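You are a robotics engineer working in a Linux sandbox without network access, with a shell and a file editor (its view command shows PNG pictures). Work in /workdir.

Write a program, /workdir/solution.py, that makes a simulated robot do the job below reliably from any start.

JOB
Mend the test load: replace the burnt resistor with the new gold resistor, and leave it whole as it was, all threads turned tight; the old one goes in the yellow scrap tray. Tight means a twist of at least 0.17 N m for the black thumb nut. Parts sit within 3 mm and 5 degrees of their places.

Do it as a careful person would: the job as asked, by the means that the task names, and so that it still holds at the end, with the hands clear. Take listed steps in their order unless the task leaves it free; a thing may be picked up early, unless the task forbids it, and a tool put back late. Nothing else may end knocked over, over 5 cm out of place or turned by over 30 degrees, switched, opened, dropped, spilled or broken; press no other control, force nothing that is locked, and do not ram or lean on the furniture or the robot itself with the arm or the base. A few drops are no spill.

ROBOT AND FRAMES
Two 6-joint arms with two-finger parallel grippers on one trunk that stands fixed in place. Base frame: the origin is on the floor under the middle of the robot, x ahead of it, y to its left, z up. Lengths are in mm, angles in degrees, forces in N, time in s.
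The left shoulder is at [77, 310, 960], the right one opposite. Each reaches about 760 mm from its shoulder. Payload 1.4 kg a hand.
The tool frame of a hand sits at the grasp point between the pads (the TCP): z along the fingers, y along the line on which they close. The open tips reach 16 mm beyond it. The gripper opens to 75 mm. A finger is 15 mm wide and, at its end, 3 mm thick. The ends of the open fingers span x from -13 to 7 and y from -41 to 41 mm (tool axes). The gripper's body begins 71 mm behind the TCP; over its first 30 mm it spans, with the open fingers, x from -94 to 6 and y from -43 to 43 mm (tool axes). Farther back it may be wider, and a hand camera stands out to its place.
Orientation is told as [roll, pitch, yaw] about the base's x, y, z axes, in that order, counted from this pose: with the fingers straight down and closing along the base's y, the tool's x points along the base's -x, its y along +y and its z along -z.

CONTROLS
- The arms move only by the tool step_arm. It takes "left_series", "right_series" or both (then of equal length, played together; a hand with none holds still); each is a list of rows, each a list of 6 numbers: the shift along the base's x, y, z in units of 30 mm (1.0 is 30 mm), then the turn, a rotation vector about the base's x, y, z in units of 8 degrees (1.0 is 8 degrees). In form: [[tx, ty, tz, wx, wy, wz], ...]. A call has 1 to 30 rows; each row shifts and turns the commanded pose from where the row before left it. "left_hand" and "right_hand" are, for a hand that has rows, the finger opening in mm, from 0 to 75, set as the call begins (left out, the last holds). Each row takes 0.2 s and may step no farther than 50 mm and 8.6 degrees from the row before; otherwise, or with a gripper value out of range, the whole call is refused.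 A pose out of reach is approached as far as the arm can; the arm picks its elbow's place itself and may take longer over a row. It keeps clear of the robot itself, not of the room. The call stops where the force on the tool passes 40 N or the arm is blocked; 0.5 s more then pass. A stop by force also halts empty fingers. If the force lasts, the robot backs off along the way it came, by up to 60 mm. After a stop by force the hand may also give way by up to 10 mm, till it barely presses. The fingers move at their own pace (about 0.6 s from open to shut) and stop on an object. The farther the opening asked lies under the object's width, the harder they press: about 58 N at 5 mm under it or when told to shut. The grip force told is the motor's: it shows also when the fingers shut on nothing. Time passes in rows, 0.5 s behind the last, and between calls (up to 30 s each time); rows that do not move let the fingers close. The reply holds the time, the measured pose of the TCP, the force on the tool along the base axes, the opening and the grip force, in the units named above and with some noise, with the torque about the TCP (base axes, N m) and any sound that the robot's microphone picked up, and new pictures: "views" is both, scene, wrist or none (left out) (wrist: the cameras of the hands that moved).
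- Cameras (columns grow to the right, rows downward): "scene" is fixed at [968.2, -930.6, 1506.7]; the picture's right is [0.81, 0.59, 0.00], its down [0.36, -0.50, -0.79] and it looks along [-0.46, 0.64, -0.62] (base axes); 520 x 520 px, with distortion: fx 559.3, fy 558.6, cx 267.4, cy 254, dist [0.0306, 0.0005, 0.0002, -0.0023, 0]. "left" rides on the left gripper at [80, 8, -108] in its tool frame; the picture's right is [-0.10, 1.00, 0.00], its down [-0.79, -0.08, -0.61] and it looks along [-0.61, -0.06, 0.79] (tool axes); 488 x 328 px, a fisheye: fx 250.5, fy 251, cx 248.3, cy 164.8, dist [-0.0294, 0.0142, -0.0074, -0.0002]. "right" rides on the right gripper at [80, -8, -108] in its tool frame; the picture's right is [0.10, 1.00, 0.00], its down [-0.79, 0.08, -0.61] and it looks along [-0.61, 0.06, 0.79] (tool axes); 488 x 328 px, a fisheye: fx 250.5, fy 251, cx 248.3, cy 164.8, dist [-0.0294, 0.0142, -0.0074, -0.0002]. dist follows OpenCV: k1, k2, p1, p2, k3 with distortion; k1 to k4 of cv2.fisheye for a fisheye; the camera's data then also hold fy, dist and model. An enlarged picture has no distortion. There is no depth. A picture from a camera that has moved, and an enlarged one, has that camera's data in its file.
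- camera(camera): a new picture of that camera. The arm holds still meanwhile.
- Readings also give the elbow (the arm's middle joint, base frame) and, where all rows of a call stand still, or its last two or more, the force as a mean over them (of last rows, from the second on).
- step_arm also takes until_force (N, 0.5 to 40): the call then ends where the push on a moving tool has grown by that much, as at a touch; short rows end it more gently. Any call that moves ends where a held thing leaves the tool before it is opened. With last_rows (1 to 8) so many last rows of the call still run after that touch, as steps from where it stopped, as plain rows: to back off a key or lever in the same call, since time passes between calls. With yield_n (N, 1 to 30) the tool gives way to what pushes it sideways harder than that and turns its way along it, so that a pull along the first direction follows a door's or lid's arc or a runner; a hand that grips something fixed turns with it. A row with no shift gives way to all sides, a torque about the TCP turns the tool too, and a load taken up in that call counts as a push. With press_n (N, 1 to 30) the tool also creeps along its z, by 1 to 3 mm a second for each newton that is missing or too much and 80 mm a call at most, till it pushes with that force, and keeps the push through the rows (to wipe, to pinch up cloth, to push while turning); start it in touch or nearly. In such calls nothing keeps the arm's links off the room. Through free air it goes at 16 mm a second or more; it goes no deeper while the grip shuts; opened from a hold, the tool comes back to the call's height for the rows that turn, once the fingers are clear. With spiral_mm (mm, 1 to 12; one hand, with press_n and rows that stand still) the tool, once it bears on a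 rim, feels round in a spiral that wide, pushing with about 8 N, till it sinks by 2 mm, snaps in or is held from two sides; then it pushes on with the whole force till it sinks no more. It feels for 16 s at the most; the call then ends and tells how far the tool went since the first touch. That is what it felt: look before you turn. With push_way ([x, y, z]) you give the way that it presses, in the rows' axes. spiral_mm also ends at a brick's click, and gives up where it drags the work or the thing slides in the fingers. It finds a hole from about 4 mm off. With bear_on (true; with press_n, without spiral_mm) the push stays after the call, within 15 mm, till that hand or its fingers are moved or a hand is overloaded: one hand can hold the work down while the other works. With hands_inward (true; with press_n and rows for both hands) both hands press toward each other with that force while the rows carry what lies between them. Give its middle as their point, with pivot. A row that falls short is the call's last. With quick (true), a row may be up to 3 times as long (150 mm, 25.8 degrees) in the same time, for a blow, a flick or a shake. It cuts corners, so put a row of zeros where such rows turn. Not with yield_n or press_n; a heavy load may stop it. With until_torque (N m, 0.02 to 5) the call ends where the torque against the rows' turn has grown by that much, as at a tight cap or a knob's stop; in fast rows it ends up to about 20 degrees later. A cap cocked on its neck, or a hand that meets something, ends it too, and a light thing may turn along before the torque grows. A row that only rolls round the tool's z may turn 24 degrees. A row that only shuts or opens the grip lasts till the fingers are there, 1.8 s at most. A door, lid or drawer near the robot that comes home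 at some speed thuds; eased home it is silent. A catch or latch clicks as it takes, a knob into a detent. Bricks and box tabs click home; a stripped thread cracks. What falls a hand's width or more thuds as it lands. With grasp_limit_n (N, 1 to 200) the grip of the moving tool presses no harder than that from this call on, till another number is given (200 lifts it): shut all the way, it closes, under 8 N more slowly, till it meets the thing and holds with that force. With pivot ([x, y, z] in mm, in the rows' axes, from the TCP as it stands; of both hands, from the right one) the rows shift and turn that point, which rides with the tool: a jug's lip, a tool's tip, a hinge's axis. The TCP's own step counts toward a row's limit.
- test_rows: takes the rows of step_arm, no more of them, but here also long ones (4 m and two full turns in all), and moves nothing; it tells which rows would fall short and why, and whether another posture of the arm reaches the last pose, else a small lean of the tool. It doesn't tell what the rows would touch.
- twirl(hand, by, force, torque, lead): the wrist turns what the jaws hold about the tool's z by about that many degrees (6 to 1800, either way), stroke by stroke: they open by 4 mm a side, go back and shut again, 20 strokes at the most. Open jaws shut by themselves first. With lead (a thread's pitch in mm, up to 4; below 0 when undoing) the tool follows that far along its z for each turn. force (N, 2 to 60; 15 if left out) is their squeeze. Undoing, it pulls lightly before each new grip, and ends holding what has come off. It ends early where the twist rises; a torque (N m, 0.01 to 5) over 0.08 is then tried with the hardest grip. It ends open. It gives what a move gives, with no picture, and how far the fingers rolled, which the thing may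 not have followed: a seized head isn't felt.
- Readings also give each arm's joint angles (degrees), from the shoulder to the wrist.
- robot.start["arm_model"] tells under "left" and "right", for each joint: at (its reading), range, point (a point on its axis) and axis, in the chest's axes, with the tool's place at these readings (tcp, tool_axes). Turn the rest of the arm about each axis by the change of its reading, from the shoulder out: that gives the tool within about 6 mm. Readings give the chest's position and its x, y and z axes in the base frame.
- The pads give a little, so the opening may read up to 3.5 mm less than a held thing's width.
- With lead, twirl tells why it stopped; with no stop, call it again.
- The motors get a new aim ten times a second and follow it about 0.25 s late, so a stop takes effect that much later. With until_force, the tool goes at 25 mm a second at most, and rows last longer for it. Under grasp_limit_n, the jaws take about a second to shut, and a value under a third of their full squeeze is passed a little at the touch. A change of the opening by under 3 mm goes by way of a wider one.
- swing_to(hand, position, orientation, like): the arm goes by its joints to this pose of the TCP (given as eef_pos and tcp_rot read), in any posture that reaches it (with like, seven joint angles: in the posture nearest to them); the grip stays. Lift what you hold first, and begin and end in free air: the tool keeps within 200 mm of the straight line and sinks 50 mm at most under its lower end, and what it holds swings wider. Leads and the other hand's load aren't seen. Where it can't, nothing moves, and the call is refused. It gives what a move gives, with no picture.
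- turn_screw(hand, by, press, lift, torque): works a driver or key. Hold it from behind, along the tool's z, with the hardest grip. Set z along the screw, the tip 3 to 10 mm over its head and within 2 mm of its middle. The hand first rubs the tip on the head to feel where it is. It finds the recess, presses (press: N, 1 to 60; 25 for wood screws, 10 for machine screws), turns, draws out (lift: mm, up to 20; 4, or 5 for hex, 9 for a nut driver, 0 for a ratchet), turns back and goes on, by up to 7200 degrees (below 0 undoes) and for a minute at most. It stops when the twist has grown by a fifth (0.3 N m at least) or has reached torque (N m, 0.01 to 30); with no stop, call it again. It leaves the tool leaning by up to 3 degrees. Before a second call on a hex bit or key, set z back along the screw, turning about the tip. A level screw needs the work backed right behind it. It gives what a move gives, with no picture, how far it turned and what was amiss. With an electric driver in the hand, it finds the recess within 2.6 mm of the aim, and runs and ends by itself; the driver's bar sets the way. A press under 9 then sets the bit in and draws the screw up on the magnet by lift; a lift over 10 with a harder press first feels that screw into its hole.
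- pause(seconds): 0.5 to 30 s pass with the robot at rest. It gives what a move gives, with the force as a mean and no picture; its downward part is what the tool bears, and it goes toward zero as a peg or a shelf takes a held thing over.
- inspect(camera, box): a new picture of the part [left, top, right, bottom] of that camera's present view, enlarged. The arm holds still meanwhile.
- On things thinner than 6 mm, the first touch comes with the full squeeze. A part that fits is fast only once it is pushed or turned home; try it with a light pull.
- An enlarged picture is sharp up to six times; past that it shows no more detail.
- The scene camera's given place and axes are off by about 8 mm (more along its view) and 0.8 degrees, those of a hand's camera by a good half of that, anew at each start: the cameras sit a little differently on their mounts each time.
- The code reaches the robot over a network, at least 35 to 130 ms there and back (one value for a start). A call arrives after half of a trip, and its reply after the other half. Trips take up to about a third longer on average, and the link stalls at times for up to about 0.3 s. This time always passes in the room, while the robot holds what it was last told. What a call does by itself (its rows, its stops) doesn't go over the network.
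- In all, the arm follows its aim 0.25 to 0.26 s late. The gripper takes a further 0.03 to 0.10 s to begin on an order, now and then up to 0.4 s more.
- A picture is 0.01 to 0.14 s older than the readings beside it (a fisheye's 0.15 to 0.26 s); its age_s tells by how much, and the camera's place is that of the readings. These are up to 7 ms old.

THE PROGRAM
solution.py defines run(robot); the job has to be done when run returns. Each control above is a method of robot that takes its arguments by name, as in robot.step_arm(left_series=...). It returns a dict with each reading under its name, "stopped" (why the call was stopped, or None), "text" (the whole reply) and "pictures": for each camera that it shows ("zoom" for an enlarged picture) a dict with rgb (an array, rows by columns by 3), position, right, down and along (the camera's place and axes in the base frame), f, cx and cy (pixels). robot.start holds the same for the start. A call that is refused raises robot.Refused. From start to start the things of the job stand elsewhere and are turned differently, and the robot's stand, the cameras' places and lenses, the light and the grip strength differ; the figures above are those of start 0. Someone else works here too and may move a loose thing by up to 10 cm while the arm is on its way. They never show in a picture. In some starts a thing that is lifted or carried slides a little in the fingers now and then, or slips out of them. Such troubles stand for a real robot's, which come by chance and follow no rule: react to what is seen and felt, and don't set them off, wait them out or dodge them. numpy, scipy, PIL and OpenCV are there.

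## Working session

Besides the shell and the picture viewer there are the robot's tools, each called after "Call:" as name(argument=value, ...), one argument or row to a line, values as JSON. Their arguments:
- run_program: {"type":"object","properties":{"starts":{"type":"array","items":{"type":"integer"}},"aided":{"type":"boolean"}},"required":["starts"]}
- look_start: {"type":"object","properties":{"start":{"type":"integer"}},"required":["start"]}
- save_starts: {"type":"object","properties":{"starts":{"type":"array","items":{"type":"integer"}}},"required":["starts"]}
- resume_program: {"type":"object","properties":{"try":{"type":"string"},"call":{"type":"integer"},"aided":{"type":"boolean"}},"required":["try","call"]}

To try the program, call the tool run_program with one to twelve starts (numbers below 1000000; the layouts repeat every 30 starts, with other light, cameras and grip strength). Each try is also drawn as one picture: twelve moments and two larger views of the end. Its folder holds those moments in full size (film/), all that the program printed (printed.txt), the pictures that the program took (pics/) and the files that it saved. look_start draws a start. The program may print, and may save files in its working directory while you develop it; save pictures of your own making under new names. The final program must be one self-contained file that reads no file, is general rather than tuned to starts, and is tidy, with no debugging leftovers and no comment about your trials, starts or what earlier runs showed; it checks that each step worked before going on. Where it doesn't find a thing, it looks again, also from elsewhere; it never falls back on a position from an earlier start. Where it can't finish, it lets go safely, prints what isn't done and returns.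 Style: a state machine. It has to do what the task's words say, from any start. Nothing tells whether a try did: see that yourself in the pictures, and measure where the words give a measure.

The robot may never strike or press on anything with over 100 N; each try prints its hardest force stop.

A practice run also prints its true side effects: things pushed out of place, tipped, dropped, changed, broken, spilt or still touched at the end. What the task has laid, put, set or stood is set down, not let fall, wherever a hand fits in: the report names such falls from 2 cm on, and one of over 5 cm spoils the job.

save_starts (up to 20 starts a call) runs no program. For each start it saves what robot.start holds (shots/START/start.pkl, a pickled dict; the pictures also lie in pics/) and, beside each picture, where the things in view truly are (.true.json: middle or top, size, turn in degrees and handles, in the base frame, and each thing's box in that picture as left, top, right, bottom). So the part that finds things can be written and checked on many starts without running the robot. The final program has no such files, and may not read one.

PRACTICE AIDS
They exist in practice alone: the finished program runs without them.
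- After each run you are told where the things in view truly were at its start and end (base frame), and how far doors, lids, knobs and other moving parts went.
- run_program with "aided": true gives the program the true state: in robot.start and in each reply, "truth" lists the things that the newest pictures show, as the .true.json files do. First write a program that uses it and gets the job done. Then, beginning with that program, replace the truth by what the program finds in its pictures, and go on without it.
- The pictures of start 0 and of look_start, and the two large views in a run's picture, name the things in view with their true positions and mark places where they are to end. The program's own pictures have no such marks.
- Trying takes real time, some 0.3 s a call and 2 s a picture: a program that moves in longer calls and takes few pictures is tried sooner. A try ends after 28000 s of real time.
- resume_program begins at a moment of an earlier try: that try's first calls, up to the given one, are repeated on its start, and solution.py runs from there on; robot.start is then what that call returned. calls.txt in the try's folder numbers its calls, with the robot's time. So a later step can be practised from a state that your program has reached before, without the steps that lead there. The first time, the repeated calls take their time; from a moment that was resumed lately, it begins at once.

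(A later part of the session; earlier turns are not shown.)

```bash
cd /workdir; cat dev/dbg.py dev/extra.py dev/extra_drops.py dev/drops.py dev/lib.py dev/st.sh dev/sl.sh dev/vs.py dev/sh.py
```

```text
# ---- dev-only logging
import pickle as _pk, time as _tm, os as _os, sys as _sys, glob as _glob, json as _json
DBG={'views':[],'calls':[],'fits':[]}
_G=globals(); CAP=1500
class _Spy:
    def __init__(s,r): s._r=r; s.n=0
    def __getattr__(s,k):
        a=getattr(s._r,k)
        if not callable(a) or k=='Refused': return a
        def f(**kw):
            if DBG.get('clock',0)>CAP or _os.path.exists('/workdir/tmp/ABORT') or _os.path.exists('ABORT'): raise RuntimeError('aborted')
            r=a(**kw); s.n+=1
            if 'truth' in r: DBG['truth']=r['truth']
            DBG['n']=s.n; DBG['clock']=r.get('clock',DBG.get('clock'))
            DBG['calls'].append((k,kw,{a:b for a,b in r.items() if a not in('pictures','text')}))
            if r.get('stopped'): say('STOP',r['stopped'][:250])
            if r.get('heard'): say('SOUND',r['heard'],'|',[l for l in r['text'].split('\n') if 'heard' in l or 'sound' in l])
            return r
        return f
_log=open('log.txt','w')
def say(*a):
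    np.set_printoptions(precision=2,suppress=True,linewidth=200)
    _print(f"[{DBG.get('n',0)} {DBG.get('clock',0)}]",*[round(float(x),2) if isinstance(x,(float,np.floating)) else x for x in a],file=_log,flush=True)
_print=print
def print(*a): _print(*a); say('PRINT',*a)
_view=Arm.view
def _v(self,picture):
    v=_view(self,picture); v.n=DBG.get('n',0)
    DBG['views'].append(dict(n=v.n,joints=v.joints,width=self.width,camera=v.camera,tool=v.tool,truth=DBG.get('truth')))
    return v
Arm.view=_v
def _name(shape):
    if len(shape.solids)>8: return 'case%d'%len(shape.solids)
    return next((n for n,s in _G.items() if s is shape and n.isupper()),'tips')
_fit=View.fit
def _f(self,shape,guess,spread,others=(),*a,**k):
    r=_fit(self,shape,guess,spread,others,*a,**k); name=_name(shape)
    DBG['fits'].append((getattr(self,'n',0),name,guess,r.pose,r.support,r.count,self.camera.copy(),spread,[(_name(s),p) for s,p in others],a,k))
    say('  fit',name,r.pose[:3,3],rotvec(r.pose),'d',difference(guess,r.pose)[:3],'sup',r.support,r.count)
    return r
View.fit=_f
_drive=Arm.drive
def _p(self,plan,opening=None,**k):
    _drive(self,plan,opening,**k); f=_sys._getframe(1); who=[]
    while f and len(who)<2:
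        if f.f_code.co_name!='play': who.append(f.f_code.co_name)
        f=f.f_back
    say('  ','.'.join(who[::-1]),'at',self.point.round(1),hand_angles(self.tool).round(),'err',difference(self.calibration.tool(self.aim),self.tool).round(1),'F',self.force,'M',self.moment,'w',self.width,self.squeeze)
Arm.drive=_p
def nuts_true(): return [(t['centre'],t.get('yaw'),t.get('tilt')) for t in DBG.get('truth') or [] if 'nut' in t['name']]
_tw=Swing.twist
def _t(self):
    r=_tw(self); say('   twist %.3f'%r,nuts_true()); return r
Swing.twist=_t
def _consts(): return {n:o for n,o in _G.items() if isinstance(o,(type,Shape)) and not n.startswith('_') or n.startswith('is_')}
class _P(_pk.Pickler):
    def persistent_id(s,o):
        if isinstance(o,_Spy): return 'robot'
        if isinstance(o,np.ndarray) and o.ndim==3 and o.shape[2]==4 and o.dtype==np.float32: return 'image'
        return s.ids.get(id(o))
class _U(_pk.Unpickler):
    def persistent_load(s,k): return s.robot if k=='robot' else np.zeros((328,488,4),np.float32) if k=='image' else _G[k]
STATES=[n for n,f in vars(Job).items() if callable(f) and n not in('__init__','run','align','check_hold','hover','comes_free','takes_off','poised') and f.__code__.co_argcount==1]
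def _wrap(n):
    f=getattr(Job,n)
    def g(self):
        say('STATE',n,'|',self.agenda[0].words,'tries',self.tries)
        _os.makedirs('ckpt',exist_ok=True)
        with open('ckpt/%04d_%s.pkl'%(DBG.get('n',0),n),'wb') as o:
            p=_P(o); p.ids={id(v):k for k,v in _consts().items()}; p.dump(self)
        if n=='finish': _pk.dump(DBG,open('dbg.pkl','wb')); say('TRUTH',[(t['name'][:9],t['centre'],t.get('yaw'),t.get('tilt')) for t in DBG.get('truth') or [] if 'centre' in t and any(w in t['name'] for w in('nut','resistor','sink','cover','case','kit board','tray'))])
        if _os.path.exists('/workdir/tmp/ABORT') or _os.path.exists('ABORT'): raise RuntimeError('aborted')
        return f(self)
    g.__name__=n; setattr(Job,n,g)
def true_of(part):
    key={'lef':'nut','rig':'nut','cov':'cover','hea':'sink','bur':'burnt','new':'gold','scr':'yellow'}[part.name[:3]]
    T=DBG.get('truth') or []; c=[t['centre'] for t in T if t['name']=='test load case'] or [DBG.get('case',[0,0,0])]; DBG['case']=c[0]
    return [(np.subtract(t['centre'],[c[0][0],c[0][1],800]).tolist(),t['yaw'],t['tilt']) for t in T if key in t['name'] and 'centre' in t and not(t['centre'][2]==826 and key=='gold' and abs(abs(t['centre'][1]-c[0][1])-42)<3)]
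def told(part): return None if part.place is None else (apply(part.place,part.middle).round(1),round(heading(part.place)),round(tilt(part.place)))
_mo=Bench.make_out
def _m(self,part,views,spot,reach):
    _os.makedirs('outs',exist_ok=True); true=true_of(part)
    with open('outs/%04d.pkl'%DBG['n'],'wb') as o:
        p=_P(o); p.ids={id(v):k for k,v in _consts().items()}; p.dump((self,part,views,spot,reach,true))
    r=_mo(self,part,views,spot,reach); say('OUT',part.name,spot,r and told(part),'TRUE',true); return r
Bench.make_out=_m
_see=Bench.see
def _s(self,part,*a):
    try: r=_see(self,part,*a)
    except Setback: say('SEE fails',part.name,told(part),'held' if part.hold is not None else '','TRUE',true_of(part)); raise
    say('SEE',part.name,told(part),'held' if part.hold is not None else '','TRUE',true_of(part)); return r
Bench.see=_s
_cv=Bench.convinces
def _c(self,part,fit): r=_cv(self,part,fit); say('  convinces',part.name,bool(r),fit.support,fit.count); return r
Bench.convinces=_c
_cl=Bench.clues
def _k(self,part,view): r=_cl(self,part,view); say('CLUES',part.name,np.round(r).tolist(),self.balance); return r
Bench.clues=_k
_ap=Job.approach
def _a(self): w=self.way; say('WAY',w.cost,tuple(w.grip),hand_angles(w.place@inverse(w.hold)).round()); return _ap(self)
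Job.approach=_a
START=int(_os.getcwd().split('start')[-1].split('_')[0]) if 'start' in _os.getcwd() else -1
if _os.path.exists('/workdir/dev/extra.py'): exec(open('/workdir/dev/extra.py').read())
for _n in STATES: _wrap(_n)
def run(robot):
    spy=_Spy(robot)
    try:
        if robot.start.get('clock',0)>0:
            path=open('/workdir/dev/resume.txt').read().strip(); u=_U(open(path,'rb')); u.robot=spy; job=u.load()
            n,state=_os.path.basename(path)[:-4].split('_',1); spy.n=DBG['n']=int(n)
            first=[getattr(job,state)]; begin=job.begin
            job.begin=lambda: (delattr(job,'begin'),first[0])[1]
            job.run()
        else: Job(spy).run()
    except Exception:
        import traceback; t=traceback.format_exc(); say(t); print('CRASH',t[-300:])
    finally: _pk.dump(DBG,open('dbg.pkl','wb'))
TRIES=2; CAP=260
_init=Job.__init__
def _i(self,robot): _init(self,robot); del self.agenda[5:]
Job.__init__=_i
SEED=0
L,R,C,H,B,N,FH,FC,FL,FR='take off the left','take off the right','take off the cover','take out the heat','put the burnt','fit the new','fit the heat','fit the cover','fit the left','fit the right'
DROPS={11:{L:1,R:3,C:2},12:{R:2,H:2,B:2},15:{C:3,H:3,B:3},17:{B:3,N:4},19:{N:6},20:{N:3,FH:3},21:{FH:3,FC:3},23:{FC:2,FL:1,FR:3},26:{B:2,N:2,FH:2,FC:2},27:{C:1,H:1,B:1,N:1},8:{N:3}}.get(START,{})
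exec(open('/workdir/dev/drops.py').read())
# forced drops: DROPS = {step words prefix: count}
_rng=np.random.default_rng(START+SEED)
_travel=Bench.travel; _run=Job.run
def _jr(self): _G['JOB']=self; _run(self)
Job.run=_jr
def _tr(self,target,opening=None):
    job=JOB; part=job.part; arm=self.arm; who=_sys._getframe(1).f_code.co_name
    key=next((k for k in DROPS if job.agenda[0].words.startswith(k) and DROPS[k]>0),None)
    if key is None or part is None or part.hold is None or who not in('carry','start_thread') or length((target-arm.tool)[:2,3])<45: return _travel(self,target,opening)
    if part is self.spare and key.startswith('fit') and length((job.goal-part.seat)[:3,3])>1 and _rng.random()<.85: return _travel(self,target,opening)
    if part.small and job.goal is not None and tilt(job.goal)>25 and _rng.random()<.9: return _travel(self,target,opening)
    DROPS[key]-=1; job.tries=0
    play=arm.play
    def p(path,opening=None,wait=0,**k):
        del arm.play
        xy=np.array([apply(t,GRIP_POINT)[:2] for t in path]); s=np.hypot(*(xy-xy[0]).T); f=_rng.uniform(.1,.97); k0=max(1,int(np.argmax(s>=f*s.max())))
        if k0>1: arm.play(path[:k0-1])
        y,l,r=hand_angles(path[k0-1]); big=25 if part.small else 6; t=hand_at(apply(path[k0-1],GRIP_POINT),y,np.clip(l+_rng.uniform(-big,big*.6),-10,46),r+_rng.uniform(-big,big)*.4)
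        if _rng.random()<.6 and arm.margin(t)>-5: arm.go(t)
        say('DROP',part.name,'from',self.where(part)[:3,3],'tilt',tilt(self.where(part)))
        rest=[pose(apply(q,GRIP_POINT)-arm.point)@arm.tool for q in path[k0:k0+3]]
        rest=[raised(q,max(0,arm.tool[2,3]-q[2,3])) for q in rest]
        try: arm.play(rest+[arm.tool]*(not rest),min(arm.width+16,75))
        except Setback: arm.open(min(arm.width+16,75))
        arm.go(arm.above(arm.tool,35)); arm.shut(40)
        raise Setback('forced drop')
    arm.play=p
    try: _travel(self,target,opening)
    finally: arm.__dict__.pop('play',None)
Bench.travel=_tr
import glob,json,pickle,os,sys,time
sys.path[:0]=['/workdir/dev','/workdir']
from mont import mont
for f in sorted(glob.glob('/workdir/src/[a-z]_*.py')): exec(compile(open(f).read(),f,'exec'))
np.set_printoptions(precision=2,suppress=True,linewidth=200)
def loadpic(f):
    f=f[:-4] if f.endswith('.png') else f
    d=json.load(open(f+'.json')); d['rgb']=cv2.imread(f+'.png')[:,:,::-1].copy(); return d
def overlay(v,items,k=1,others=(),gain=1.):
    items=[(*i,others)[:3] for i in items]
    im=cv2.resize(np.clip(255*(v.image[:,:,2::-1]/255)**(1/gain),0,255).astype(np.uint8),None,fx=k,fy=k,interpolation=cv2.INTER_CUBIC)
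    for j,(shape,place,others) in enumerate(items):
        rows=shape.edges(apply(inverse(place),v.eye)); P=apply(place,rows[:,:3]); ok=v.sees(P,others)
        for u,o in zip(v.project(P),ok):
            if o: cv2.circle(im,tuple(np.round(((u+.5)*k-.5)*16).astype(int)),12,[(0,255,0),(255,0,255),(255,255,0),(0,128,255)][j%4],-1,cv2.LINE_AA,4)
    return im
def shape_of(n): return case_shape(() if n=='case10' else (-42,42)) if n.startswith('case') else globals().get(n)
class Run:
    def __init__(s,d):
        s.d='/workdir/runs/'+d; s.D=pickle.load(open(s.d+'/dbg.pkl','rb')); s.views={v['n']:v for v in s.D['views']}
        num=lambda f:int(os.path.basename(f).split('_')[0])
        fs=sorted([f for f in glob.glob(s.d+'/pics/*.png') if num(f)>0],key=num); s.files=dict(zip(sorted(s.views)[::-1],fs[::-1]))
        s.start=int(d.split('start')[1])
    def view(s,n):
        m=s.views[n]; v=View(loadpic(s.files[n]),m['width']); v.joints=m['joints']; v.camera=m['camera']; v.tool=m['tool']; v.truth=m['truth']; v.n=n; return v
    def fits(s,n=None,name=None): return [f for f in s.D['fits'] if (n is None or f[0]==n) and (name is None or f[1]==name)]
    def over(s,n,k=1,gain=1.):
        v=s.view(n); fs=s.fits(n)
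        if fs: v.tool=fs[-1][6]@inverse(v.camera)@v.tool; v.camera=fs[-1][6]
        return overlay(v,[(shape_of(f[1]),f[3],[(shape_of(n),p) for n,p in f[8]] if len(f)>8 else ()) for f in fs if shape_of(f[1])],k,gain=gain)
    def calls(s,a,b):
        for i,(k,kw,r) in enumerate(s.D['calls'][a-1:b],a):
            if 'left_eef_pos' in r: print(i,k,len(kw.get('left_series',[])),(np.sum(kw.get('left_series',[[0]*6]),0)*np.repeat([30,8],3)).round(1),r['left_eef_pos'],r['left_tcp_rot'],np.array(r['left_joint angles'])[MOVING_JOINTS].round(0),r['left_wrist_force'],r['left_width'],(r['stopped'] or '')[:40])
class Unp(pickle.Unpickler):
    def persistent_load(s,k): return None if k=='robot' else np.zeros((328,488,4),np.float32) if k=='image' else globals()[k]
def ckpt(run,n):
    fs=sorted(glob.glob(f'/workdir/runs/{run}/ckpt/*.pkl')); f=[f for f in fs if int(os.path.basename(f)[:4])<=n][-1]
    return Unp(open(f,'rb')).load()
def hand_probes(w): return np.vstack([finger_probes(w),WRIST.probes(12)])
#!/bin/sh
# dev/st.sh RUN pattern : state/sound/print lines
grep -E "STATE|SOUND|PRINT|STOP" /workdir/runs/$1/log.txt | grep -v "STATE begin" | awk -v p="$2" 'index($0,p){f=1} f' | sed 's/ | /|/; s/STATE //' | cut -c1-${3:-90}
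#!/bin/sh
awk -F'[][ ]' -v a=$2 -v b=$3 '$2>=a && $2<=b' /workdir/runs/$1/log.txt | grep -v "^\[[0-9 .]*\] TRUTH" | sed 's/  */ /g' | cut -c1-${4:-170}
import sys; sys.path.insert(0,'/workdir/dev')
from lib import *
# vs.py cols size gain run:n ... (best fit only)
cols,sz,gain=int(sys.argv[1]),int(sys.argv[2]),float(sys.argv[3]); ims=[]; names=[]; RS={}
for a in sys.argv[4:]:
    r,n=a.split(':'); r=r if '_' in r else '016_start'+r; R=RS.setdefault(r,None) or Run(r); RS[r]=R
    n=max(k for k in R.views if k<=int(n)); v=R.view(n); fs=[f for f in R.fits(n) if shape_of(f[1])]
    if fs: v.tool=fs[-1][6]@inverse(v.camera)@v.tool; v.camera=fs[-1][6]
    fs=sorted(fs,key=lambda f:-f[4]*f[5])[:1]
    ims.append(overlay(v,[(shape_of(f[1]),f[3],[(shape_of(n),p) for n,p in f[8]]) for f in fs],2 if v.image.shape[0]<400 else 1,gain=gain)); names.append(f'{r[9:]}:{n}'+''.join(' %.2f'%f[4] for f in fs))
mont(ims,cols,(sz,int(sz*.8)),'tmp/a.jpg',names)
import sys; sys.path.insert(0,'/workdir/dev')
from lib import *
R=Run(sys.argv[1]); cols=int(sys.argv[2]); sz=int(sys.argv[3]); gain=float(sys.argv[4])
ns=[int(x) for x in sys.argv[5:]]
ns=[n for n in ns if n in R.views]
mont([R.over(n,2 if R.view(n).image.shape[0]<400 else 1,gain=gain) for n in ns],cols,(sz,int(sz*.8)),'tmp/a.jpg',ns)
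```

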